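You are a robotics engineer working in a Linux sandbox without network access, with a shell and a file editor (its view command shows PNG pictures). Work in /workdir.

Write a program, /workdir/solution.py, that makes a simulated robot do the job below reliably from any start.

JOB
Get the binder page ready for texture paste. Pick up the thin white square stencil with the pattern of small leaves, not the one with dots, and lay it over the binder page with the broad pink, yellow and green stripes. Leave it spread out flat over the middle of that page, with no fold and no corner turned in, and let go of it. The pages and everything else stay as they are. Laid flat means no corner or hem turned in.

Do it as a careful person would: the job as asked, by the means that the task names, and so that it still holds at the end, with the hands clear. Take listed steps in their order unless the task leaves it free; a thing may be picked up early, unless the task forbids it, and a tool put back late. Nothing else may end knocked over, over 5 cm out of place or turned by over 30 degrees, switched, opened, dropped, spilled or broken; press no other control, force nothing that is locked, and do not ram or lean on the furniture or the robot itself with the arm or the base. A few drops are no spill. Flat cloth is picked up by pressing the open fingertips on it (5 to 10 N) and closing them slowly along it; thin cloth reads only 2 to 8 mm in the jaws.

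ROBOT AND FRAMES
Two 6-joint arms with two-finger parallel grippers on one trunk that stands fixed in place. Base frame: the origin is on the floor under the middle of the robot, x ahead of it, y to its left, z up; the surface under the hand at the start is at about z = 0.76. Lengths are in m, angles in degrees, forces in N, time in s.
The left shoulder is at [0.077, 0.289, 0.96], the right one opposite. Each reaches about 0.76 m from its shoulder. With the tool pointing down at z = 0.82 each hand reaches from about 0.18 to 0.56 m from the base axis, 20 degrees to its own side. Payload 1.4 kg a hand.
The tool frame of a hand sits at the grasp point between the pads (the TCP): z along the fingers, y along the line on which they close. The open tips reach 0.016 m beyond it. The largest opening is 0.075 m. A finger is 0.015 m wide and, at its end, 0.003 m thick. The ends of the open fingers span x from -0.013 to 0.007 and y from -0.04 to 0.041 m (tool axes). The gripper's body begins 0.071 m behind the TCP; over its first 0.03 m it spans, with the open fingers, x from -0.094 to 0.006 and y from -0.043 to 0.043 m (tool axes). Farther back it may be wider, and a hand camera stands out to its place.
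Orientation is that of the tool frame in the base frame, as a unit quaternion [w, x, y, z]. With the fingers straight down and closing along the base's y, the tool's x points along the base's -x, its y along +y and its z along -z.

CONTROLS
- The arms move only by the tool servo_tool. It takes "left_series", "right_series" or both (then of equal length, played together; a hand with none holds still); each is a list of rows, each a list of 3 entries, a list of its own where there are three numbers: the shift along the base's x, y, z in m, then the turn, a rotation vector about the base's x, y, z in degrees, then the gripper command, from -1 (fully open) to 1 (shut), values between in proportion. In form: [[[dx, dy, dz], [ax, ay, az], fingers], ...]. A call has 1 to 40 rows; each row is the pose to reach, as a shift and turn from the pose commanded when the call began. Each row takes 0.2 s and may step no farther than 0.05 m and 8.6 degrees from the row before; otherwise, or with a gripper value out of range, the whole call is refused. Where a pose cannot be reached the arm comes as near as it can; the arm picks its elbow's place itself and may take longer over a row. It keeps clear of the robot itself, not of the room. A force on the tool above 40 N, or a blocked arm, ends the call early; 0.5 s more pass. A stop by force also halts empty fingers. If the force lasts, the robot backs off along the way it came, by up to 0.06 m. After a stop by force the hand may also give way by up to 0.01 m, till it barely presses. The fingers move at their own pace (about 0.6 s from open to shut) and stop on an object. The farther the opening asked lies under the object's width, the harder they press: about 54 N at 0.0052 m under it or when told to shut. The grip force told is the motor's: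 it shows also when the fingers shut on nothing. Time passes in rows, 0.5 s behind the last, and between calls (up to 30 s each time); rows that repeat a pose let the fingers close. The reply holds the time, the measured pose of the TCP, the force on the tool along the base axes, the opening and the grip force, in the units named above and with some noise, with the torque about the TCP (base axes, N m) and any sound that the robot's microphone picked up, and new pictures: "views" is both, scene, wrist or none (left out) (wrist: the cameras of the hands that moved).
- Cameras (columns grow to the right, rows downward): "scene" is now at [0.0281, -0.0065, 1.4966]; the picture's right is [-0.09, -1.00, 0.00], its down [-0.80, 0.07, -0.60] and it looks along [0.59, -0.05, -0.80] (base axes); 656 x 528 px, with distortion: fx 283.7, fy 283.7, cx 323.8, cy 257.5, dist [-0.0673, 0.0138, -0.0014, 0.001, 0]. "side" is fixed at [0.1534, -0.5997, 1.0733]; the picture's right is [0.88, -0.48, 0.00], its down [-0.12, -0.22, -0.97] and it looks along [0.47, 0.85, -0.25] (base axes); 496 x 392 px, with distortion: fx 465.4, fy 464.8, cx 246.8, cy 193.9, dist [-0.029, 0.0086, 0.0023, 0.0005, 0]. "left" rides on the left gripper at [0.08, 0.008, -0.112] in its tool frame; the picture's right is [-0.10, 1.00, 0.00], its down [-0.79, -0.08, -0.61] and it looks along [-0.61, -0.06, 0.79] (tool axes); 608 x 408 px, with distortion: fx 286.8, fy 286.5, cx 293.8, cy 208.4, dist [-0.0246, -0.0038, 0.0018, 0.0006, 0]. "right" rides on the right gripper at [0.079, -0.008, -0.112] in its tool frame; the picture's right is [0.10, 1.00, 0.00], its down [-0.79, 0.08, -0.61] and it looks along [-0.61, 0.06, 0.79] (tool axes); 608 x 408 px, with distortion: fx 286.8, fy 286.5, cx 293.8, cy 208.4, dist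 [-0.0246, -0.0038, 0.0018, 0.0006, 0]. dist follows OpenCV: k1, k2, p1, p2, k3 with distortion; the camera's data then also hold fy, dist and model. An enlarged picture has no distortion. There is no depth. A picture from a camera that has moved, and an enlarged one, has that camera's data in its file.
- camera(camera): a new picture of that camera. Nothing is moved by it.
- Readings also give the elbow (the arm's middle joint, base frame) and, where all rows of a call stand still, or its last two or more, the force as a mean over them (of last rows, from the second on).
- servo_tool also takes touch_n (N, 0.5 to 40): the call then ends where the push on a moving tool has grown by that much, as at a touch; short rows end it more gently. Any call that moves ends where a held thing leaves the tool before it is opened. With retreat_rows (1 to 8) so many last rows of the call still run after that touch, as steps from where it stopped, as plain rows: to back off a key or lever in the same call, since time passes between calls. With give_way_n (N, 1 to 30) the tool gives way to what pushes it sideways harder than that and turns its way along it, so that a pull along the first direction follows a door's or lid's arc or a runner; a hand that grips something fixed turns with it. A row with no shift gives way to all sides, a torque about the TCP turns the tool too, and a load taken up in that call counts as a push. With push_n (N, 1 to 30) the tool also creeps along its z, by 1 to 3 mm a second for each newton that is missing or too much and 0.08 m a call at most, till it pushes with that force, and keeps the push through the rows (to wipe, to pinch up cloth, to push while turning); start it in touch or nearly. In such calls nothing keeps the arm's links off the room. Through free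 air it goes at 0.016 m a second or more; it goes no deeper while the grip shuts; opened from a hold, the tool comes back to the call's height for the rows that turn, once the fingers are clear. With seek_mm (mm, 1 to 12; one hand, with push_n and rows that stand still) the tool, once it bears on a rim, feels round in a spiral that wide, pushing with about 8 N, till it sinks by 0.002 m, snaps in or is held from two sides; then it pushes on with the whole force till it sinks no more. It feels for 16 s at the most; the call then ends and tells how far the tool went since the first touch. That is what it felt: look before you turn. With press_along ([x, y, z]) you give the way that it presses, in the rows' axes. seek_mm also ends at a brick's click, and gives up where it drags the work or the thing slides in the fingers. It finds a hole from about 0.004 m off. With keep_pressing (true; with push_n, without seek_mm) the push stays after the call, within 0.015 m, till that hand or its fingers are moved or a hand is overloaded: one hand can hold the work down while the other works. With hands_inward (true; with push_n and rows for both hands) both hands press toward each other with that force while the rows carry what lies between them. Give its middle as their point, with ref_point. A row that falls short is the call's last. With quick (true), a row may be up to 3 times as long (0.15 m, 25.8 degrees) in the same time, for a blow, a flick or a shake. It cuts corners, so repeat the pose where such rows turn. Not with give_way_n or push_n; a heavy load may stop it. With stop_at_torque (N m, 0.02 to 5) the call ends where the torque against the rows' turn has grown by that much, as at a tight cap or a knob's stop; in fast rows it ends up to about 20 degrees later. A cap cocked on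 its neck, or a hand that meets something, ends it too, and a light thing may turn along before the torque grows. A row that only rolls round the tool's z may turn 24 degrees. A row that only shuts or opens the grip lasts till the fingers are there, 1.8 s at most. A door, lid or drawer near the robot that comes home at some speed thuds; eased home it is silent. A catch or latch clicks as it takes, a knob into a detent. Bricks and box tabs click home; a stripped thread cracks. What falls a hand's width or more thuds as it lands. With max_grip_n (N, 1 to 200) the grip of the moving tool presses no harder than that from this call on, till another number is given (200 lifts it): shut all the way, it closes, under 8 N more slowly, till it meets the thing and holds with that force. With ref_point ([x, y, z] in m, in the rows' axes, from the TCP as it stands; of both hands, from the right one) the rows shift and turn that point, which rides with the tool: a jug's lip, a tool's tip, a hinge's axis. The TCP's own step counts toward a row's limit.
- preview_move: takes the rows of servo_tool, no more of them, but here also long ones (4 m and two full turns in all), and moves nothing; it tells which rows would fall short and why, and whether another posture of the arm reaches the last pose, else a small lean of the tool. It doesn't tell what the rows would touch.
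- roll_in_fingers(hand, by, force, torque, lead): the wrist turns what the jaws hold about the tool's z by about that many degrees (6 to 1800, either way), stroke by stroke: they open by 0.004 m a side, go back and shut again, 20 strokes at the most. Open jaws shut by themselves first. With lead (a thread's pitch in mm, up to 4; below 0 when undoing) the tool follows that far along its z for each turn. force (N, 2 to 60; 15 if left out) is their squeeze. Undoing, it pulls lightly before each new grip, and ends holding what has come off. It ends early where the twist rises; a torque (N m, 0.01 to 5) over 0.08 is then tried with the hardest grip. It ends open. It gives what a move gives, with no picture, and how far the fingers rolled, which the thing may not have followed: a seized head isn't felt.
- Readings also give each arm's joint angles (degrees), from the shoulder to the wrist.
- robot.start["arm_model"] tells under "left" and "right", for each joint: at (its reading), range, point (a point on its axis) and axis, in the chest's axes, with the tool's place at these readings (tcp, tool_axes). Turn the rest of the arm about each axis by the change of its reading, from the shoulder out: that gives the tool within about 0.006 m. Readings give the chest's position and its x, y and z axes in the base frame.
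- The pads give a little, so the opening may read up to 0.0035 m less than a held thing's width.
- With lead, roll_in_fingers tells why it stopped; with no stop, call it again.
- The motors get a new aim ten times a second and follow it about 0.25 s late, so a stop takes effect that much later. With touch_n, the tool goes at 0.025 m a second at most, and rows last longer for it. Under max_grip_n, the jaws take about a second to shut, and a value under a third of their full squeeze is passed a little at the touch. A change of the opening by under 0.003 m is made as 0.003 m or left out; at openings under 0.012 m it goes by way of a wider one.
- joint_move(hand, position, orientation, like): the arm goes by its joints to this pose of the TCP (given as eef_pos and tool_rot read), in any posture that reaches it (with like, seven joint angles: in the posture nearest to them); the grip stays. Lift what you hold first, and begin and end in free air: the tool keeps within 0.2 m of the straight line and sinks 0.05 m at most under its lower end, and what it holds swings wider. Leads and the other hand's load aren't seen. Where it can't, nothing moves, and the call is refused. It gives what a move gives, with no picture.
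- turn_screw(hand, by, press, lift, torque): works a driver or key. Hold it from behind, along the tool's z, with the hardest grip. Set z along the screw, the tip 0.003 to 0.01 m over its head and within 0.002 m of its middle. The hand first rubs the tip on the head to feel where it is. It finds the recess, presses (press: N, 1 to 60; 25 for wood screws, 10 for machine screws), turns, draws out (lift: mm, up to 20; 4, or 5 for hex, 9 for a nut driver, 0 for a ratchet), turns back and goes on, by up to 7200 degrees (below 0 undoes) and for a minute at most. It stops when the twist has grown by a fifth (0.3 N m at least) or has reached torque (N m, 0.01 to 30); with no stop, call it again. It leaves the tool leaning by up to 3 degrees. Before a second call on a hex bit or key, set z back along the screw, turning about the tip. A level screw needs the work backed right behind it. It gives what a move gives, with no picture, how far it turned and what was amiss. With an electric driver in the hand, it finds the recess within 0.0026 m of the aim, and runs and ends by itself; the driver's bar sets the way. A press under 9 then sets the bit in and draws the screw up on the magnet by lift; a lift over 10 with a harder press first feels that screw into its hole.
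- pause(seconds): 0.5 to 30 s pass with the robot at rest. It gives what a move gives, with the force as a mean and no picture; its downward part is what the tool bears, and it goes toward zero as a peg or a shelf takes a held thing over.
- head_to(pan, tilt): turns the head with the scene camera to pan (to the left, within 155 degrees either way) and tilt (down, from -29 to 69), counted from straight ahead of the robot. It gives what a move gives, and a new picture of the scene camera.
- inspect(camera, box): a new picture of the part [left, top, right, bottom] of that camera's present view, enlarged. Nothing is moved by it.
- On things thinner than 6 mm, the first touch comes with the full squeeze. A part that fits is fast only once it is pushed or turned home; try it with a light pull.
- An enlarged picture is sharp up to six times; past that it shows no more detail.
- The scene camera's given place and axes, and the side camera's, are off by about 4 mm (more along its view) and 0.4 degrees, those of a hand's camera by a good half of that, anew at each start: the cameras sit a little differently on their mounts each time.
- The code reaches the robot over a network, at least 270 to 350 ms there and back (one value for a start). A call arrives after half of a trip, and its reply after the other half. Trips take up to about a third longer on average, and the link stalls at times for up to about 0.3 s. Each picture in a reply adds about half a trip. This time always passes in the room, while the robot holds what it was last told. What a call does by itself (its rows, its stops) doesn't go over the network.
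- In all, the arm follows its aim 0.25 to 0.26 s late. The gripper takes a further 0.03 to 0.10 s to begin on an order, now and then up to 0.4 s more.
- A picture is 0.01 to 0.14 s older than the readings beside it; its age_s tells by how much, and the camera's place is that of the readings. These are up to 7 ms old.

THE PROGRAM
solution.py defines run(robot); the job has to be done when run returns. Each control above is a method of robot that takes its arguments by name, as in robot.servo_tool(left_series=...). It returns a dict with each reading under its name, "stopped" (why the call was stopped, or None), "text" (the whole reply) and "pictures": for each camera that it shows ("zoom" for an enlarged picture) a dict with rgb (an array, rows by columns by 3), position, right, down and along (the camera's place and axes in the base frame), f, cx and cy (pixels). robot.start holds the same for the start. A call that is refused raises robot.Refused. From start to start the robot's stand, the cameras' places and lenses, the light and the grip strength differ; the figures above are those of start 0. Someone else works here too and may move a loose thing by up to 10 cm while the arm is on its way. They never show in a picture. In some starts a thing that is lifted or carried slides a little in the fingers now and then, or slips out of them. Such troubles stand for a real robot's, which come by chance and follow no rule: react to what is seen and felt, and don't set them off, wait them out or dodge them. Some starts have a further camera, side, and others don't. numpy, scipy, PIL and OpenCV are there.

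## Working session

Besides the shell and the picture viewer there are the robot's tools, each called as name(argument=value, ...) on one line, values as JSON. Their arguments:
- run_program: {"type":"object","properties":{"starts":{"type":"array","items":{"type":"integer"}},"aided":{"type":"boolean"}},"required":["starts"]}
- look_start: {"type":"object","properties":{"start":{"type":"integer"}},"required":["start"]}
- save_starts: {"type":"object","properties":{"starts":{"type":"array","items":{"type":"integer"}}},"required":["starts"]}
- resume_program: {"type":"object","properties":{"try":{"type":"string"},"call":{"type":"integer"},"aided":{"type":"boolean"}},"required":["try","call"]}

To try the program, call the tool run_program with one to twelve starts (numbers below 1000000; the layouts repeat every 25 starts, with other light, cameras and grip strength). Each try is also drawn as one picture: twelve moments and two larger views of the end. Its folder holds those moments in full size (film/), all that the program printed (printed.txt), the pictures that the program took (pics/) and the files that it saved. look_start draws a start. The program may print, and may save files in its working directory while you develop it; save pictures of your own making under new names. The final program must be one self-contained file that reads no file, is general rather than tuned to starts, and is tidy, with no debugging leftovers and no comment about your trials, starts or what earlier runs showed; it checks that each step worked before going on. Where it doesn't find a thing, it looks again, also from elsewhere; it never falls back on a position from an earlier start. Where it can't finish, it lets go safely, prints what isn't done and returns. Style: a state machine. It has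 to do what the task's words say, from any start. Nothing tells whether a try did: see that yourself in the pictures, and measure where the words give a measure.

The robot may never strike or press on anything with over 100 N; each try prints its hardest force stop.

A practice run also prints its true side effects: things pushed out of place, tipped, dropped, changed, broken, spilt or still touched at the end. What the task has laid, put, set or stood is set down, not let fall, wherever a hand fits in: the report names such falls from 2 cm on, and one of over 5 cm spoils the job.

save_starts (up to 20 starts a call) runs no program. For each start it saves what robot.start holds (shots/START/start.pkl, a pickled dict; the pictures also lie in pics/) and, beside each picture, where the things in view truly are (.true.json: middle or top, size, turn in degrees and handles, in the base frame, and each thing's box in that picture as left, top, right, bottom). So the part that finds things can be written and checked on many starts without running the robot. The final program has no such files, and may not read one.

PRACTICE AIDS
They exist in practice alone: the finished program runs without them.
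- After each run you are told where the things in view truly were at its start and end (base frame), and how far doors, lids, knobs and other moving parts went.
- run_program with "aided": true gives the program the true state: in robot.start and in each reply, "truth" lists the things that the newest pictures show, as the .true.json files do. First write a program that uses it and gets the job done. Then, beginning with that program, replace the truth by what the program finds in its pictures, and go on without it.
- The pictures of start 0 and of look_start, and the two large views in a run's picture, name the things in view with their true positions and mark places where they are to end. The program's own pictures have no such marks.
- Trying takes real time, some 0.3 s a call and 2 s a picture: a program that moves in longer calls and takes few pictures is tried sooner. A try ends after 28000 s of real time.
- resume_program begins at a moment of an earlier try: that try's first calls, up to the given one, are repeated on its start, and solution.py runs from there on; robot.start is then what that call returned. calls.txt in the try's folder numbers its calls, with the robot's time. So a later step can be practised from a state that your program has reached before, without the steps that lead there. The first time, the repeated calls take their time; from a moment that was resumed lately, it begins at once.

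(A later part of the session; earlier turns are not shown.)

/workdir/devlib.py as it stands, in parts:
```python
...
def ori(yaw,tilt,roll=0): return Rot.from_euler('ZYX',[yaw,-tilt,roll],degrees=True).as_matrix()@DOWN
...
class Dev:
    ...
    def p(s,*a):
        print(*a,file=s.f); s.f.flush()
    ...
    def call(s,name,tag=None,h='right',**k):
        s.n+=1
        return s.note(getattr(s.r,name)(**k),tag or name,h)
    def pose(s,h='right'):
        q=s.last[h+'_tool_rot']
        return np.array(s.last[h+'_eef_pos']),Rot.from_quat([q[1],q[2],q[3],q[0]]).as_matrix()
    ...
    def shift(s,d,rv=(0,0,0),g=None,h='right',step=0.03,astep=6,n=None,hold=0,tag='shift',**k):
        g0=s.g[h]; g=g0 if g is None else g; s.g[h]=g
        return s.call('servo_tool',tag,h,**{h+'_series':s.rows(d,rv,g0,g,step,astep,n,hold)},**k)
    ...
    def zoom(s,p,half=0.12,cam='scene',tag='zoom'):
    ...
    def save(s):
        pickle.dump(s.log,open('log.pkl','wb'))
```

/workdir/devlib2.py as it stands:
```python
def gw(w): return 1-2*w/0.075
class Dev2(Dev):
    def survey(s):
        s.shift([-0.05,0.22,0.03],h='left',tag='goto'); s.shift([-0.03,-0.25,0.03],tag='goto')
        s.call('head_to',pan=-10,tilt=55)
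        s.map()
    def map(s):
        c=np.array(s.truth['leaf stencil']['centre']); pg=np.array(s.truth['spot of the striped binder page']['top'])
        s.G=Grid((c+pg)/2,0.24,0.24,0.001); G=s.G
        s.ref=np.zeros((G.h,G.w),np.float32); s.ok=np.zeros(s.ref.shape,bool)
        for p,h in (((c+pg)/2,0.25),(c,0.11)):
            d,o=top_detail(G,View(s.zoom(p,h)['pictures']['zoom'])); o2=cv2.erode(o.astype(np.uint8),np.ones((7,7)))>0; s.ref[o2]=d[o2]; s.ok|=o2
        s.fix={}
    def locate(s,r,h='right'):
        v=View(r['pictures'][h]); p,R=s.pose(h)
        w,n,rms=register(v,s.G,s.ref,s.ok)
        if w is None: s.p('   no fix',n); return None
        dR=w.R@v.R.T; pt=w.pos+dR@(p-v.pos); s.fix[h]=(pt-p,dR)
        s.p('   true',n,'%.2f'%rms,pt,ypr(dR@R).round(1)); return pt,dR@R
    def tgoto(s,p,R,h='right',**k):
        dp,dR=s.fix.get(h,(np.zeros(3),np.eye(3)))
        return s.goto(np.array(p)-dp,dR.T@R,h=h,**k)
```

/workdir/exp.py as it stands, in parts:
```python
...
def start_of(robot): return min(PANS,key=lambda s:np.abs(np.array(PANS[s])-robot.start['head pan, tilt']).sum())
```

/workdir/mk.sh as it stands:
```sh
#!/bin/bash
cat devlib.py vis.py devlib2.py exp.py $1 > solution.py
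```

View /workdir/v/a.png

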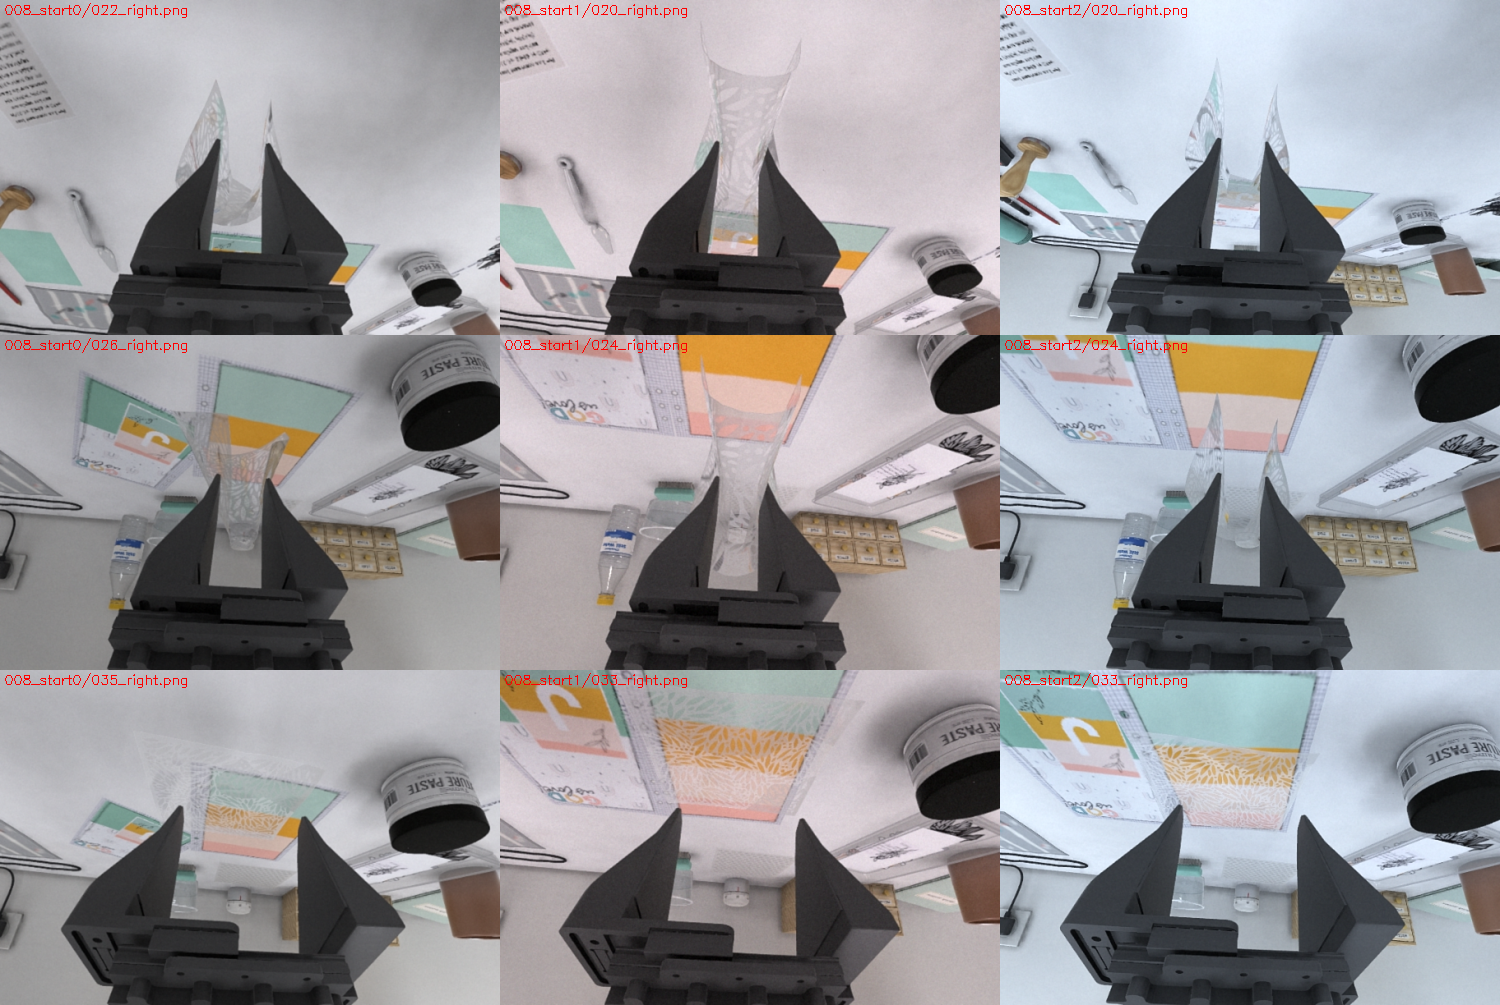

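```bash
cd /workdir; cat >> exp.py <<'E'
def probe(D,tilt=20,inset=0.015,F=9,w1=0.045,w2=0.028,roll=-0.5,rise=0.012):
    def S(tag):
        st=D.truth['leaf stencil']; oc=np.array(st['own_corners']); p,_=D.pose()
        D.p('  >>',tag,'w %.1f'%(1000*D.last['right_gripper_width']),'tcpz %.0f'%(1000*p[2]-760),'near %.0f far %.0f'%(1000*np.linalg.norm(oc[0]-oc[1]),1000*np.linalg.norm(oc[2]-oc[3])),'cz',(1000*oc[:,2]-760).round().astype(int),'mid %.0f top %.0f'%(1000*st['centre'][2]-760,1000*st['top_z']-760))
    st=D.truth['leaf stencil']; c=np.array(st['centre']); oc=np.array(st['own_corners'])
    e=(oc[0]+oc[1])/2; yaw=np.degrees(np.arctan2(*(c-e)[1::-1])); R=ori(yaw,tilt,roll)
    u=(c-e)/np.linalg.norm(c-e)
    g=e+u*(inset-0.016*np.sin(np.radians(tilt))); g[2]=0.76
    D.p('  >> === ',dict(tilt=tilt,inset=inset,F=F,w1=w1,w2=w2,roll=roll,rise=rise))
    if not D.fix:
        D.locate(D.tgoto(g+[0,0,0.09],R,views='wrist'))
        D.locate(D.tgoto(g+[0,0,0.06],R,views='wrist'))
        D.locate(D.tgoto(g+[0,0,0.045],R,views='wrist'))
    else: D.tgoto(g+[0,0,0.06],R); D.tgoto(g+[0,0,0.045],R)
    D.tgoto(g+[0,0,0.03],R)
    D.shift([0,0,-0.04],step=0.004,touch_n=4,tag='touch')
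    D.shift([0,0,0],n=8,push_n=F,press_along=[0,0,-1],tag='push')
    D.shift([0,0,0],g=gw(w1),n=3,tag='close',views='wrist'); S('close')
    fz=D.last['right_ft_force'][2]
    D.shift([0,0,0.0018*(fz-3)],n=4,tag='ease')
    D.shift([0,0,rise+0.006],g=gw(w2),n=6,tag='rise'); S('rise')
    D.shift([0,0,0.10],step=0.01,tag='lift',views='wrist'); S('lift')
    D.zoom(c+[0,0,0.06],0.1,'side')
    if D.truth['leaf stencil']['centre'][2]>0.78:
        D.shift([0.08,0.04,0],step=0.015,tag='carry'); D.shift([-0.08,-0.04,0],step=0.015,tag='carry'); S('carry')
        D.tgoto(g+[0,0,0.055],step=0.008,R=R,tag='down'); S('down')
        D.shift([0,0,-0.015],g=-1,n=6,tag='open'); S('open')
        D.shift([0,0,0.07],step=0.01,tag='up')
    else: D.shift([0,0,0],g=-1,n=3,tag='open')
    S('END'); D.zoom(c,0.1,'side')
E
cat > e6.py <<'E'
def run(robot):
    D=Dev2(robot); D.survey(); s=start_of(robot)
    P={18:dict(inset=0.025),24:dict(inset=0.045),20:dict(inset=0.065)}[s]
    for w1,w2 in ((0.066,0.054),(0.063,0.048),(0.060,0.042),(0.058,0.036)):
        probe(D,w1=w1,w2=w2,**P)
    D.call('head_to',pan=120,tilt=0)
    D.save()
E
./mk.sh e6.py
```

```text
(no output)
```

run_program(starts=[18,24,20], aided=true)

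```text
start 18: the program ran to its end; ended at 121 s after 63 calls; force stops 0; side effects: none; picture: runs/009_start18/film.png
truly, at the start (base frame, m): leaf stencil middle [0.38, -0.2, 0.76], its own corners [[0.3, -0.127, 0.76], [0.307, -0.28, 0.76], [0.46, -0.273, 0.76], [0.453, -0.12, 0.76]], 100% lying open; spot of the striped binder page top [0.602, -0.034, 0.76], turned -90.0 degrees; heart print wing cutout middle [0.45, 0.231, 0.761], its own corners [[0.435, 0.252, 0.76], [0.426, 0.22, 0.761], [0.463, 0.197, 0.765], [0.477, 0.257, 0.76]], 100% lying open; small lace butterfly middle [0.465, 0.24, 0.762], its own corners [[0.441, 0.26, 0.761], [0.441, 0.22, 0.762], [0.486, 0.211, 0.763], [0.491, 0.265, 0.761]], 100% lying open; jar lid middle [0.535, 0.123, 0.809], turned -78.0 degrees; seven-leaf sprig cutout middle [0.459, 0.258, 0.762], its own corners [[0.432, 0.276, 0.763], [0.441, 0.25, 0.762], [0.477, 0.241, 0.762], [0.486, 0.263, 0.762]], 100% lying open; tall verse card middle [0.32, -0.4, 0.76], its own corners [[0.263, -0.382, 0.76], [0.288, -0.45, 0.76], [0.377, -0.418, 0.76], [0.352, -0.35, 0.76]], 100% lying open; long rose cutout middle [0.484, 0.248, 0.761], its own corners [[0.443, 0.276, 0.761], [0.471, 0.231, 0.761], [0.53, 0.226, 0.761], [0.466, 0.281, 0.761]], 100% lying open; texture paste jar middle [0.535, 0.123, 0.786], turned -78.0 degrees; thin-veined lace butterfly middle [0.493, 0.252, 0.762], its own corners [[0.472, 0.272, 0.763], [0.472, 0.237, 0.763], [0.513, 0.223, 0.762], [0.504, 0.285, 0.762]], 100% lying open; spotted lace butterfly middle [0.496, 0.252, 0.763], its own corners [[0.474, 0.272, 0.763], [0.474, 0.232, 0.763], [0.515, 0.214, 0.763], [0.515, 0.29, 0.763]], 100% lying open; narrow heart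 print cutout middle [0.502, 0.251, 0.76], its own corners [[0.477, 0.271, 0.76], [0.491, 0.223, 0.76], [0.504, 0.223, 0.76], [0.54, 0.262, 0.76]], 100% lying open; paste spatula middle [0.542, -0.372, 0.769], turned 6.0 degrees; long-winged lace butterfly middle [0.514, 0.263, 0.761], its own corners [[0.491, 0.28, 0.761], [0.496, 0.24, 0.762], [0.538, 0.24, 0.761], [0.529, 0.294, 0.762]], 100% lying open; ink blending tool middle [0.47, -0.45, 0.797], turned -90.0 degrees; word strip middle [0.557, 0.201, 0.762], its own corners [[0.51, 0.224, 0.761], [0.601, 0.171, 0.76], [0.605, 0.178, 0.76], [0.514, 0.231, 0.761]], 100% lying open
truly, at the end (base frame, m): leaf stencil middle [0.403, -0.192, 0.761], its own corners [[0.321, -0.123, 0.764], [0.334, -0.274, 0.768], [0.486, -0.262, 0.76], [0.472, -0.11, 0.76]], 100% lying open; spot of the striped binder page top [0.602, -0.034, 0.76], turned -90.0 degrees; tall verse card middle [0.32, -0.4, 0.76], its own corners [[0.263, -0.382, 0.76], [0.288, -0.45, 0.76], [0.377, -0.418, 0.76], [0.352, -0.35, 0.76]], 100% lying open; paste spatula middle [0.542, -0.372, 0.769], turned 6.0 degrees; ink blending tool middle [0.47, -0.45, 0.797], turned -90.0 degrees; rainbow binder page middle [0.605, -0.179, 0.761], its own corners [[0.5, -0.106, 0.761], [0.5, -0.252, 0.761], [0.71, -0.252, 0.761], [0.71, -0.106, 0.761]], 100% lying open; seven-leaf sprig cutout middle [0.459, 0.258, 0.762], its own corners [[0.432, 0.276, 0.763], [0.441, 0.25, 0.762], [0.477, 0.241, 0.762], [0.486, 0.263, 0.762]], 100% lying open; striped binder page middle [0.602, -0.034, 0.761], its own corners [[0.495, 0.037, 0.761], [0.5, -0.111, 0.762], [0.709, -0.104, 0.761], [0.704, 0.044, 0.761]], 100% lying open; heart print wing cutout middle [0.45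, 0.231, 0.761], its own corners [[0.435, 0.252, 0.76], [0.426, 0.22, 0.761], [0.463, 0.197, 0.765], [0.477, 0.257, 0.76]], 100% lying open; small lace butterfly middle [0.465, 0.24, 0.762], its own corners [[0.441, 0.26, 0.761], [0.441, 0.22, 0.762], [0.486, 0.211, 0.763], [0.491, 0.265, 0.761]], 100% lying open; kraft card middle [0.5, 0.41, 0.761], its own corners [[0.452, 0.451, 0.761], [0.446, 0.376, 0.761], [0.548, 0.369, 0.761], [0.554, 0.444, 0.761]], 100% lying open; long rose cutout middle [0.484, 0.248, 0.761], its own corners [[0.443, 0.276, 0.761], [0.471, 0.231, 0.761], [0.53, 0.226, 0.761], [0.466, 0.281, 0.761]], 100% lying open; thin-veined lace butterfly middle [0.493, 0.252, 0.762], its own corners [[0.472, 0.272, 0.763], [0.472, 0.237, 0.763], [0.513, 0.223, 0.762], [0.504, 0.285, 0.762]], 100% lying open; spotted lace butterfly middle [0.496, 0.252, 0.763], its own corners [[0.474, 0.272, 0.763], [0.474, 0.232, 0.763], [0.515, 0.214, 0.763], [0.515, 0.29, 0.763]], 100% lying open; coral ink pad lid middle [0.462, -0.532, 0.773], turned -97.0 degrees; narrow heart print cutout middle [0.502, 0.251, 0.76], its own corners [[0.477, 0.271, 0.76], [0.491, 0.223, 0.76], [0.504, 0.223, 0.76], [0.54, 0.262, 0.76]], 100% lying open

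start 24: the program ran to its end; ended at 107 s after 59 calls; force stops 0; side effects: none; picture: runs/009_start24/film.png
truly, at the start (base frame, m): leaf stencil middle [0.38, -0.2, 0.76], its own corners [[0.3, -0.127, 0.76], [0.307, -0.28, 0.76], [0.46, -0.273, 0.76], [0.453, -0.12, 0.76]], 100% lying open; spot of the striped binder page top [0.602, -0.034, 0.76], turned -90.0 degrees; jar lid middle [0.535, 0.123, 0.809], turned -78.0 degrees; heart print wing cutout middle [0.45, 0.231, 0.761], its own corners [[0.435, 0.252, 0.76], [0.426, 0.22, 0.761], [0.463, 0.197, 0.765], [0.477, 0.257, 0.76]], 100% lying open; small lace butterfly middle [0.465, 0.24, 0.762], its own corners [[0.441, 0.26, 0.761], [0.441, 0.22, 0.762], [0.486, 0.211, 0.763], [0.491, 0.265, 0.761]], 100% lying open; texture paste jar middle [0.535, 0.123, 0.786], turned -78.0 degrees; seven-leaf sprig cutout middle [0.459, 0.258, 0.762], its own corners [[0.432, 0.276, 0.763], [0.441, 0.25, 0.762], [0.477, 0.241, 0.762], [0.486, 0.263, 0.762]], 100% lying open; long rose cutout middle [0.484, 0.248, 0.761], its own corners [[0.443, 0.276, 0.761], [0.471, 0.231, 0.761], [0.53, 0.226, 0.761], [0.466, 0.281, 0.761]], 100% lying open; thin-veined lace butterfly middle [0.493, 0.252, 0.762], its own corners [[0.472, 0.272, 0.763], [0.472, 0.237, 0.763], [0.513, 0.223, 0.762], [0.504, 0.285, 0.762]], 100% lying open; spotted lace butterfly middle [0.496, 0.252, 0.763], its own corners [[0.474, 0.272, 0.763], [0.474, 0.232, 0.763], [0.515, 0.214, 0.763], [0.515, 0.29, 0.763]], 100% lying open; narrow heart print cutout middle [0.502, 0.251, 0.76], its own corners [[0.477, 0.271, 0.76], [0.491, 0.223, 0.76], [0.504, 0.223, 0.76], [0.54, 0.262, 0.76]], 100% lying open; tall verse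 card middle [0.32, -0.4, 0.76], its own corners [[0.263, -0.382, 0.76], [0.288, -0.45, 0.76], [0.377, -0.418, 0.76], [0.352, -0.35, 0.76]], 100% lying open; long-winged lace butterfly middle [0.514, 0.263, 0.761], its own corners [[0.491, 0.28, 0.761], [0.496, 0.24, 0.762], [0.538, 0.24, 0.761], [0.529, 0.294, 0.762]], 100% lying open; word strip middle [0.557, 0.201, 0.762], its own corners [[0.51, 0.224, 0.761], [0.601, 0.171, 0.76], [0.605, 0.178, 0.76], [0.514, 0.231, 0.761]], 100% lying open; wide rose spray cutout middle [0.577, 0.193, 0.761], its own corners [[0.554, 0.219, 0.761], [0.558, 0.175, 0.76], [0.593, 0.158, 0.762], [0.598, 0.206, 0.76]], 100% lying open; paste spatula middle [0.542, -0.372, 0.769], turned 6.0 degrees
truly, at the end (base frame, m): leaf stencil middle [0.372, -0.224, 0.76], its own corners [[0.303, -0.141, 0.76], [0.289, -0.293, 0.76], [0.441, -0.307, 0.76], [0.455, -0.155, 0.76]], 100% lying open; spot of the striped binder page top [0.602, -0.034, 0.76], turned -90.0 degrees; tall verse card middle [0.32, -0.4, 0.76], its own corners [[0.263, -0.382, 0.76], [0.288, -0.45, 0.76], [0.377, -0.418, 0.76], [0.352, -0.35, 0.76]], 100% lying open; paste spatula middle [0.542, -0.372, 0.769], turned 6.0 degrees; ink blending tool middle [0.47, -0.45, 0.797], turned -90.0 degrees; rainbow binder page middle [0.605, -0.179, 0.761], its own corners [[0.5, -0.106, 0.761], [0.5, -0.252, 0.761], [0.71, -0.252, 0.761], [0.71, -0.106, 0.761]], 100% lying open; seven-leaf sprig cutout middle [0.459, 0.258, 0.762], its own corners [[0.432, 0.276, 0.763], [0.441, 0.25, 0.762], [0.477, 0.241, 0.762], [0.486, 0.263, 0.762]], 100% lying open; heart print wing cutout middle [0.45, 0.231, 0.761], its own corners [[0.435, 0.252, 0.76], [0.426, 0.22, 0.761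], [0.463, 0.197, 0.765], [0.477, 0.257, 0.76]], 100% lying open; small lace butterfly middle [0.465, 0.24, 0.762], its own corners [[0.441, 0.26, 0.761], [0.441, 0.22, 0.762], [0.486, 0.211, 0.763], [0.491, 0.265, 0.761]], 100% lying open; striped binder page middle [0.602, -0.034, 0.761], its own corners [[0.495, 0.037, 0.761], [0.5, -0.111, 0.762], [0.709, -0.104, 0.761], [0.704, 0.044, 0.761]], 100% lying open; long rose cutout middle [0.484, 0.248, 0.761], its own corners [[0.443, 0.276, 0.761], [0.471, 0.231, 0.761], [0.53, 0.226, 0.761], [0.466, 0.281, 0.761]], 100% lying open; thin-veined lace butterfly middle [0.493, 0.252, 0.762], its own corners [[0.472, 0.272, 0.763], [0.472, 0.237, 0.763], [0.513, 0.223, 0.762], [0.504, 0.285, 0.762]], 100% lying open; spotted lace butterfly middle [0.496, 0.252, 0.763], its own corners [[0.474, 0.272, 0.763], [0.474, 0.232, 0.763], [0.515, 0.214, 0.763], [0.515, 0.29, 0.763]], 100% lying open; kraft card middle [0.5, 0.41, 0.761], its own corners [[0.452, 0.451, 0.761], [0.446, 0.376, 0.761], [0.548, 0.369, 0.761], [0.554, 0.444, 0.761]], 100% lying open; long-winged lace butterfly middle [0.514, 0.263, 0.761], its own corners [[0.491, 0.28, 0.761], [0.496, 0.24, 0.762], [0.538, 0.24, 0.761], [0.529, 0.294, 0.762]], 100% lying open; coral ink pad lid middle [0.462, -0.532, 0.773], turned -97.0 degrees

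start 20: the program ran to its end; ended at 113 s after 63 calls; force stops 0; side effects: none; picture: runs/009_start20/film.png
truly, at the start (base frame, m): leaf stencil middle [0.38, -0.2, 0.76], its own corners [[0.3, -0.127, 0.76], [0.307, -0.28, 0.76], [0.46, -0.273, 0.76], [0.453, -0.12, 0.76]], 100% lying open; spot of the striped binder page top [0.602, -0.034, 0.76], turned -90.0 degrees; heart print wing cutout middle [0.45, 0.231, 0.761], its own corners [[0.435, 0.252, 0.76], [0.426, 0.22, 0.761], [0.463, 0.197, 0.765], [0.477, 0.257, 0.76]], 100% lying open; jar lid middle [0.535, 0.123, 0.809], turned -78.0 degrees; small lace butterfly middle [0.465, 0.24, 0.762], its own corners [[0.441, 0.26, 0.761], [0.441, 0.22, 0.762], [0.486, 0.211, 0.763], [0.491, 0.264, 0.761]], 100% lying open; seven-leaf sprig cutout middle [0.459, 0.258, 0.762], its own corners [[0.432, 0.276, 0.763], [0.441, 0.249, 0.762], [0.477, 0.241, 0.762], [0.486, 0.263, 0.762]], 100% lying open; texture paste jar middle [0.535, 0.123, 0.786], turned -78.0 degrees; long rose cutout middle [0.484, 0.248, 0.761], its own corners [[0.443, 0.276, 0.761], [0.471, 0.231, 0.761], [0.53, 0.226, 0.761], [0.466, 0.281, 0.761]], 100% lying open; thin-veined lace butterfly middle [0.493, 0.252, 0.762], its own corners [[0.473, 0.272, 0.763], [0.473, 0.236, 0.763], [0.513, 0.223, 0.762], [0.504, 0.285, 0.762]], 100% lying open; spotted lace butterfly middle [0.496, 0.252, 0.763], its own corners [[0.474, 0.272, 0.763], [0.474, 0.232, 0.763], [0.515, 0.214, 0.763], [0.515, 0.29, 0.763]], 100% lying open; narrow heart print cutout middle [0.502, 0.25, 0.76], its own corners [[0.478, 0.271, 0.76], [0.491, 0.223, 0.76], [0.504, 0.223, 0.76], [0.54, 0.262, 0.76]], 100% lying open; long-winged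 lace butterfly middle [0.514, 0.263, 0.761], its own corners [[0.491, 0.28, 0.761], [0.496, 0.24, 0.762], [0.538, 0.24, 0.761], [0.529, 0.293, 0.762]], 100% lying open; word strip middle [0.557, 0.201, 0.762], its own corners [[0.51, 0.224, 0.761], [0.601, 0.171, 0.76], [0.605, 0.178, 0.76], [0.514, 0.231, 0.761]], 100% lying open; tall verse card middle [0.32, -0.4, 0.76], its own corners [[0.263, -0.382, 0.76], [0.288, -0.45, 0.76], [0.377, -0.418, 0.76], [0.352, -0.35, 0.76]], 100% lying open; wide rose spray cutout middle [0.577, 0.193, 0.761], its own corners [[0.554, 0.219, 0.761], [0.558, 0.175, 0.76], [0.593, 0.158, 0.762], [0.598, 0.205, 0.76]], 100% lying open; rainbow binder page middle [0.605, -0.179, 0.761], its own corners [[0.5, -0.106, 0.761], [0.5, -0.252, 0.761], [0.71, -0.252, 0.761], [0.71, -0.107, 0.761]], 100% lying open
truly, at the end (base frame, m): leaf stencil middle [0.377, -0.208, 0.763], its own corners [[0.294, -0.14, 0.772], [0.309, -0.292, 0.768], [0.46, -0.276, 0.76], [0.444, -0.124, 0.762]], 100% lying open; spot of the striped binder page top [0.602, -0.034, 0.76], turned -90.0 degrees; tall verse card middle [0.32, -0.4, 0.76], its own corners [[0.263, -0.382, 0.76], [0.288, -0.45, 0.76], [0.377, -0.418, 0.76], [0.352, -0.35, 0.76]], 100% lying open; paste spatula middle [0.541, -0.372, 0.769], turned 6.0 degrees; rainbow binder page middle [0.605, -0.179, 0.761], its own corners [[0.5, -0.106, 0.761], [0.5, -0.252, 0.761], [0.71, -0.252, 0.761], [0.71, -0.107, 0.761]], 100% lying open; ink blending tool middle [0.47, -0.45, 0.797], turned -90.0 degrees; striped binder page middle [0.602, -0.034, 0.761], its own corners [[0.495, 0.037, 0.761], [0.5, -0.111, 0.762], [0.709, -0.104, 0.761], [0.704, 0.044, 0.761]], 100% lying open; seven-leaf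 sprig cutout middle [0.459, 0.258, 0.762], its own corners [[0.432, 0.276, 0.763], [0.441, 0.249, 0.762], [0.477, 0.241, 0.762], [0.486, 0.263, 0.762]], 100% lying open; heart print wing cutout middle [0.45, 0.231, 0.761], its own corners [[0.435, 0.252, 0.76], [0.426, 0.22, 0.761], [0.463, 0.197, 0.765], [0.477, 0.257, 0.76]], 100% lying open; small lace butterfly middle [0.465, 0.24, 0.762], its own corners [[0.441, 0.26, 0.761], [0.441, 0.22, 0.762], [0.486, 0.211, 0.763], [0.491, 0.264, 0.761]], 100% lying open; long rose cutout middle [0.484, 0.248, 0.761], its own corners [[0.443, 0.276, 0.761], [0.471, 0.231, 0.761], [0.53, 0.226, 0.761], [0.466, 0.281, 0.761]], 100% lying open; kraft card middle [0.5, 0.41, 0.761], its own corners [[0.452, 0.451, 0.761], [0.447, 0.376, 0.761], [0.548, 0.368, 0.761], [0.554, 0.444, 0.761]], 100% lying open; thin-veined lace butterfly middle [0.493, 0.252, 0.762], its own corners [[0.473, 0.272, 0.763], [0.473, 0.236, 0.763], [0.513, 0.223, 0.762], [0.504, 0.285, 0.762]], 100% lying open; spotted lace butterfly middle [0.496, 0.252, 0.763], its own corners [[0.474, 0.272, 0.763], [0.474, 0.232, 0.763], [0.515, 0.214, 0.763], [0.515, 0.29, 0.763]], 100% lying open; coral ink pad lid middle [0.462, -0.532, 0.773], turned -97.0 degrees; narrow heart print cutout middle [0.502, 0.25, 0.76], its own corners [[0.478, 0.271, 0.76], [0.491, 0.223, 0.76], [0.504, 0.223, 0.76], [0.54, 0.262, 0.76]], 100% lying open
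```

```bash
cd /workdir; for s in 18 24 20; do grep ">>" runs/009_start$s/log.txt; done
```

```text
  >> ===  {'tilt': 20, 'inset': 0.025, 'F': 9, 'w1': 0.066, 'w2': 0.054, 'roll': -0.5, 'rise': 0.012}
  >> close w 64.7 tcpz 22 near 142 far 153 cz [0 0 0 0] mid 5 top 15
  >> rise w 54.5 tcpz 35 near 152 far 152 cz [0 0 0 0] mid 0 top 0
  >> lift w 54.5 tcpz 134 near 152 far 152 cz [0 0 0 0] mid 0 top 0
  >> END w 75.1 tcpz 135 near 152 far 152 cz [0 0 0 0] mid 0 top 0
  >> ===  {'tilt': 20, 'inset': 0.025, 'F': 9, 'w1': 0.063, 'w2': 0.048, 'roll': -0.5, 'rise': 0.012}
  >> close w 61.5 tcpz 22 near 138 far 152 cz [0 0 0 0] mid 6 top 18
  >> rise w 47.6 tcpz 35 near 153 far 153 cz [0 0 0 0] mid 0 top 0
  >> lift w 47.6 tcpz 135 near 153 far 153 cz [0 0 0 0] mid 0 top 0
  >> END w 75.1 tcpz 135 near 153 far 153 cz [0 0 0 0] mid 0 top 0
  >> ===  {'tilt': 20, 'inset': 0.025, 'F': 9, 'w1': 0.06, 'w2': 0.042, 'roll': -0.5, 'rise': 0.012}
  >> close w 57.4 tcpz 22 near 133 far 151 cz [0 0 0 0] mid 6 top 20
  >> rise w 40.6 tcpz 34 near 114 far 143 cz [0 0 2 4] mid 17 top 38
  >> lift w 40.6 tcpz 132 near 85 far 141 cz [88 98  0  0] mid 64 top 136
  >> carry w 40.6 tcpz 136 near 84 far 141 cz [ 94 104   0   0] mid 66 top 140
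  >> down w 40.6 tcpz 60 near 93 far 143 cz [0 8 0 0] mid 26 top 61
  >> open w 74.8 tcpz 46 near 152 far 152 cz [2 0 0 0] mid 1 top 3
  >> END w 74.8 tcpz 108 near 152 far 152 cz [2 0 0 0] mid 1 top 3
  >> ===  {'tilt': 20, 'inset': 0.025, 'F': 9, 'w1': 0.058, 'w2': 0.036, 'roll': -0.5, 'rise': 0.012}
  >> close w 56.3 tcpz 22 near 132 far 152 cz [0 0 0 0] mid 7 top 22
  >> rise w 35.7 tcpz 33 near 107 far 141 cz [0 0 5 4] mid 18 top 40
  >> lift w 35.7 tcpz 133 near 65 far 134 cz [94 98  0  0] mid 67 top 142
  >> carry w 35.7 tcpz 136 near 65 far 134 cz [ 99 102   0   0] mid 68 top 144
  >> down w 35.7 tcpz 62 near 78 far 140 cz [2 7 0 0] mid 28 top 66
  >> open w 75.1 tcpz 46 near 152 far 153 cz [4 8 0 0] mid 1 top 8
  >> END w 75.1 tcpz 109 near 152 far 153 cz [4 8 0 0] mid 1 top 8
  >> ===  {'tilt': 20, 'inset': 0.045, 'F': 9, 'w1': 0.066, 'w2': 0.054, 'roll': -0.5, 'rise': 0.012}
  >> close w 65.9 tcpz 17 near 152 far 153 cz [0 0 0 0] mid 0 top 0
  >> rise w 55.0 tcpz 26 near 153 far 153 cz [0 0 0 0] mid 0 top 0
  >> lift w 55.0 tcpz 126 near 153 far 153 cz [0 0 0 0] mid 0 top 0
  >> END w 74.9 tcpz 127 near 153 far 153 cz [0 0 0 0] mid 0 top 0
  >> ===  {'tilt': 20, 'inset': 0.045, 'F': 9, 'w1': 0.063, 'w2': 0.048, 'roll': -0.5, 'rise': 0.012}
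  >> close w 63.7 tcpz 17 near 153 far 153 cz [0 0 0 0] mid 0 top 0
  >> rise w 47.4 tcpz 31 near 153 far 153 cz [0 0 0 0] mid 0 top 0
  >> lift w 47.4 tcpz 130 near 153 far 153 cz [0 0 0 0] mid 0 top 0
  >> END w 74.9 tcpz 131 near 153 far 153 cz [0 0 0 0] mid 0 top 0
  >> ===  {'tilt': 20, 'inset': 0.045, 'F': 9, 'w1': 0.06, 'w2': 0.042, 'roll': -0.5, 'rise': 0.012}
  >> close w 60.5 tcpz 17 near 138 far 153 cz [0 0 1 1] mid 4 top 21
  >> rise w 42.6 tcpz 29 near 152 far 152 cz [0 0 0 0] mid 0 top 0
  >> lift w 42.6 tcpz 129 near 152 far 152 cz [0 0 0 0] mid 0 top 0
  >> END w 74.9 tcpz 130 near 152 far 152 cz [0 0 0 0] mid 0 top 0
  >> ===  {'tilt': 20, 'inset': 0.045, 'F': 9, 'w1': 0.058, 'w2': 0.036, 'roll': -0.5, 'rise': 0.012}
  >> close w 58.2 tcpz 17 near 133 far 151 cz [0 0 1 1] mid 4 top 23
  >> rise w 35.8 tcpz 29 near 101 far 146 cz [0 0 0 1] mid 11 top 41
  >> lift w 35.8 tcpz 128 near 78 far 119 cz [124 133  12  17] mid 88 top 165
  >> carry w 35.8 tcpz 132 near 78 far 118 cz [128 136  16  21] mid 92 top 169
  >> down w 35.8 tcpz 59 near 78 far 121 cz [9 8 0 8] mid 34 top 68
  >> open w 74.9 tcpz 43 near 153 far 153 cz [0 0 0 0] mid 0 top 0
  >> END w 74.9 tcpz 105 near 153 far 153 cz [0 0 0 0] mid 0 top 0
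  >> ===  {'tilt': 20, 'inset': 0.065, 'F': 9, 'w1': 0.066, 'w2': 0.054, 'roll': -0.5, 'rise': 0.012}
  >> close w 65.7 tcpz 18 near 143 far 152 cz [0 0 0 0] mid 4 top 19
  >> rise w 53.9 tcpz 27 near 153 far 153 cz [0 0 0 0] mid 0 top 0
  >> lift w 53.9 tcpz 125 near 153 far 153 cz [0 0 0 0] mid 0 top 0
  >> END w 74.9 tcpz 127 near 153 far 153 cz [0 0 0 0] mid 0 top 0
  >> ===  {'tilt': 20, 'inset': 0.065, 'F': 9, 'w1': 0.063, 'w2': 0.048, 'roll': -0.5, 'rise': 0.012}
  >> close w 61.6 tcpz 18 near 139 far 152 cz [0 0 0 1] mid 4 top 21
  >> rise w 49.1 tcpz 26 near 152 far 152 cz [0 0 0 0] mid 0 top 0
  >> lift w 49.1 tcpz 125 near 152 far 152 cz [0 0 0 0] mid 0 top 0
  >> END w 75.0 tcpz 128 near 152 far 152 cz [0 0 0 0] mid 0 top 0
  >> ===  {'tilt': 20, 'inset': 0.065, 'F': 9, 'w1': 0.06, 'w2': 0.042, 'roll': -0.5, 'rise': 0.012}
  >> close w 58.2 tcpz 18 near 129 far 152 cz [0 0 0 1] mid 5 top 26
  >> rise w 40.7 tcpz 27 near 95 far 145 cz [0 0 0 0] mid 11 top 46
  >> lift w 40.6 tcpz 123 near 88 far 110 cz [128 138  17  18] mid 92 top 168
  >> carry w 40.6 tcpz 128 near 89 far 109 cz [132 142  22  23] mid 97 top 173
  >> down w 40.6 tcpz 62 near 88 far 110 cz [17 22  0  6] mid 39 top 76
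  >> open w 75.0 tcpz 46 near 152 far 153 cz [10  1  0  3] mid 2 top 10
  >> END w 75.0 tcpz 107 near 152 far 153 cz [10  1  0  3] mid 2 top 10
  >> ===  {'tilt': 20, 'inset': 0.065, 'F': 9, 'w1': 0.058, 'w2': 0.036, 'roll': -0.5, 'rise': 0.012}
  >> close w 58.8 tcpz 18 near 130 far 151 cz [0 0 0 0] mid 5 top 28
  >> rise w 35.6 tcpz 28 near 84 far 144 cz [0 0 0 0] mid 12 top 50
  >> lift w 35.5 tcpz 126 near 78 far 101 cz [128 125  23  25] mid 96 top 170
  >> carry w 35.5 tcpz 129 near 78 far 100 cz [131 128  27  28] mid 99 top 173
  >> down w 35.5 tcpz 61 near 79 far 103 cz [21 16  0  0] mid 39 top 78
  >> open w 75.0 tcpz 45 near 153 far 153 cz [12  8  0  2] mid 3 top 13
  >> END w 75.0 tcpz 107 near 153 far 153 cz [12  8  0  2] mid 3 top 13
```

```bash
cd /workdir; cat > ela.py <<'E'
import numpy as np
from scipy.optimize import minimize
def solve(w,dl,a=37.5,Lh=76.5,n1=15,n2=14,th0=None):
    ds=np.r_[np.full(n1,a/n1),np.full(n2,(Lh-a)/n2)]; n=len(ds)
    sm=np.cumsum(ds)-ds/2; dd=np.diff(np.r_[0,sm])
    if th0 is None: th0=np.where(sm<a,np.sin(np.pi*sm/a)*0.9,0)+0.01
    E=lambda t:50*np.sum(np.diff(np.r_[0,t])**2/dd)
    def gE(t):
        k=np.diff(np.r_[0,t])/dd; return 100*(k-np.r_[k[1:],0])
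    cons=[dict(type='eq',fun=lambda t:np.sum((np.cos(t)*ds)[:n1])-w/2),
          dict(type='ineq',fun=lambda t:dl-np.cumsum((np.sin(t)*ds)[n1:]))]
    r=minimize(E,th0,jac=gE,constraints=cons,method='SLSQP',options=dict(maxiter=500,ftol=1e-10))
    t=r.x; k=np.diff(np.r_[0,t])/dd
    # forces from moment balance: M(s)=k ; inner: dk/ds=-P sin t ; outer: dk/ds = N cos t
    dk=np.diff(k)/((dd[1:]+dd[:-1])/2)
    P=-np.mean(dk[2:n1-2]/np.sin(t[2:n1-2])); N=max(0,dk[n1]/np.cos(t[n1]))
    s=(t[n1-1]+t[n1])/2
    return k.max(),-k.min(),np.degrees(np.arctan2(P,N)-s),P
print('rows: gap; cols: rise;  crest curvature/foot curvature (1/m) / friction angle needed')
dls=(1,2,4,6,9,12,16,20,25,30,38)
print('    ',*['%10d'%d for d in dls])
for w in (64,61,58,55,52,49,46,43,40,37,34,31,28):
    print('%4d'%w,*['%3.0f/%3.0f/%2.0f'%(1000*r[0],1000*r[1],r[2]) for r in (solve(w,d) for d in dls)])
E
python3 ela.py
```

```text
rows: gap; cols: rise;  crest curvature/foot curvature (1/m) / friction angle needed
              1          2          4          6          9         12         16         20         25         30         38
  64  54/ 50/36  50/ 43/42  46/ 35/46  44/ 29/48  42/ 25/47  41/ 21/46  39/ 16/45  37/ 11/43  34/  4/44  33/  0/45  33/  0/45
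  61  62/ 58/29  58/ 50/35  54/ 41/40  51/ 35/42  48/ 29/42  47/ 26/41  45/ 21/39  43/ 16/38  40/  9/37  38/  0/39  38/  0/40
  58  70/ 65/23  65/ 57/30  60/ 47/35  57/ 40/37  54/ 33/38  53/ 30/36  51/ 25/35  49/ 20/33  46/ 13/31  43/  5/31  42/  0/34
  55  77/ 72/19  72/ 63/25  66/ 53/30  63/ 45/32  60/ 37/34  58/ 33/32  56/ 29/30  54/ 24/28  51/ 17/26  49/  9/25  46/  0/29
  52  83/ 78/16  78/ 70/21  73/ 58/25  69/ 50/28  65/ 42/29  63/ 37/28  61/ 32/26  59/ 27/24  56/ 20/22  54/ 12/20  49/  0/24
  49  90/ 84/13  85/ 76/17  78/ 63/21  74/ 55/24  70/ 46/25  68/ 40/25  66/ 35/23  64/ 30/20  61/ 23/17  58/ 15/15  53/  0/20
  46  96/ 90/10  91/ 81/13  84/ 68/18  80/ 59/20  75/ 50/21  73/ 43/21  71/ 38/19  69/ 33/17  66/ 26/14  63/ 19/10  57/  0/16
  43 102/ 96/ 8  97/ 87/10  90/ 73/14  85/ 64/16  80/ 54/18  77/ 46/18  75/ 41/16  73/ 36/13  71/ 29/10  68/ 21/ 6  60/  1/ 9
  40 108/102/ 5 102/ 92/ 8  95/ 78/11  90/ 68/13  85/ 57/14  82/ 49/15  80/ 44/13  78/ 39/10  75/ 32/ 6  72/ 24/ 3  65/  4/-2
  37 114/108/ 3 108/ 98/ 5 101/ 83/ 8  95/ 72/ 9  90/ 61/11  87/ 53/11  84/ 47/ 9  82/ 41/ 7  79/ 35/ 3  76/ 27/-1  69/  7/-10
  34 120/114/ 1 114/103/ 3 106/ 88/ 5 101/ 77/ 6  95/ 65/ 7  91/ 56/ 8  89/ 49/ 6  86/ 44/ 4  84/ 37/-0  81/ 29/-5  74/ 10/-18
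  31 126/120/-0 120/108/ 1 111/ 92/ 2 106/ 81/ 3 100/ 68/ 4  96/ 59/ 5  93/ 52/ 4  91/ 46/ 1  88/ 39/-3  85/ 31/-8  78/ 12/-24
  28 132/126/-2 126/114/-1 117/ 97/-0 111/ 85/ 1 105/ 72/ 1 101/ 62/ 2  97/ 54/ 1  95/ 49/-2  92/ 42/-6  89/ 34/-11  82/ 14/-31
```

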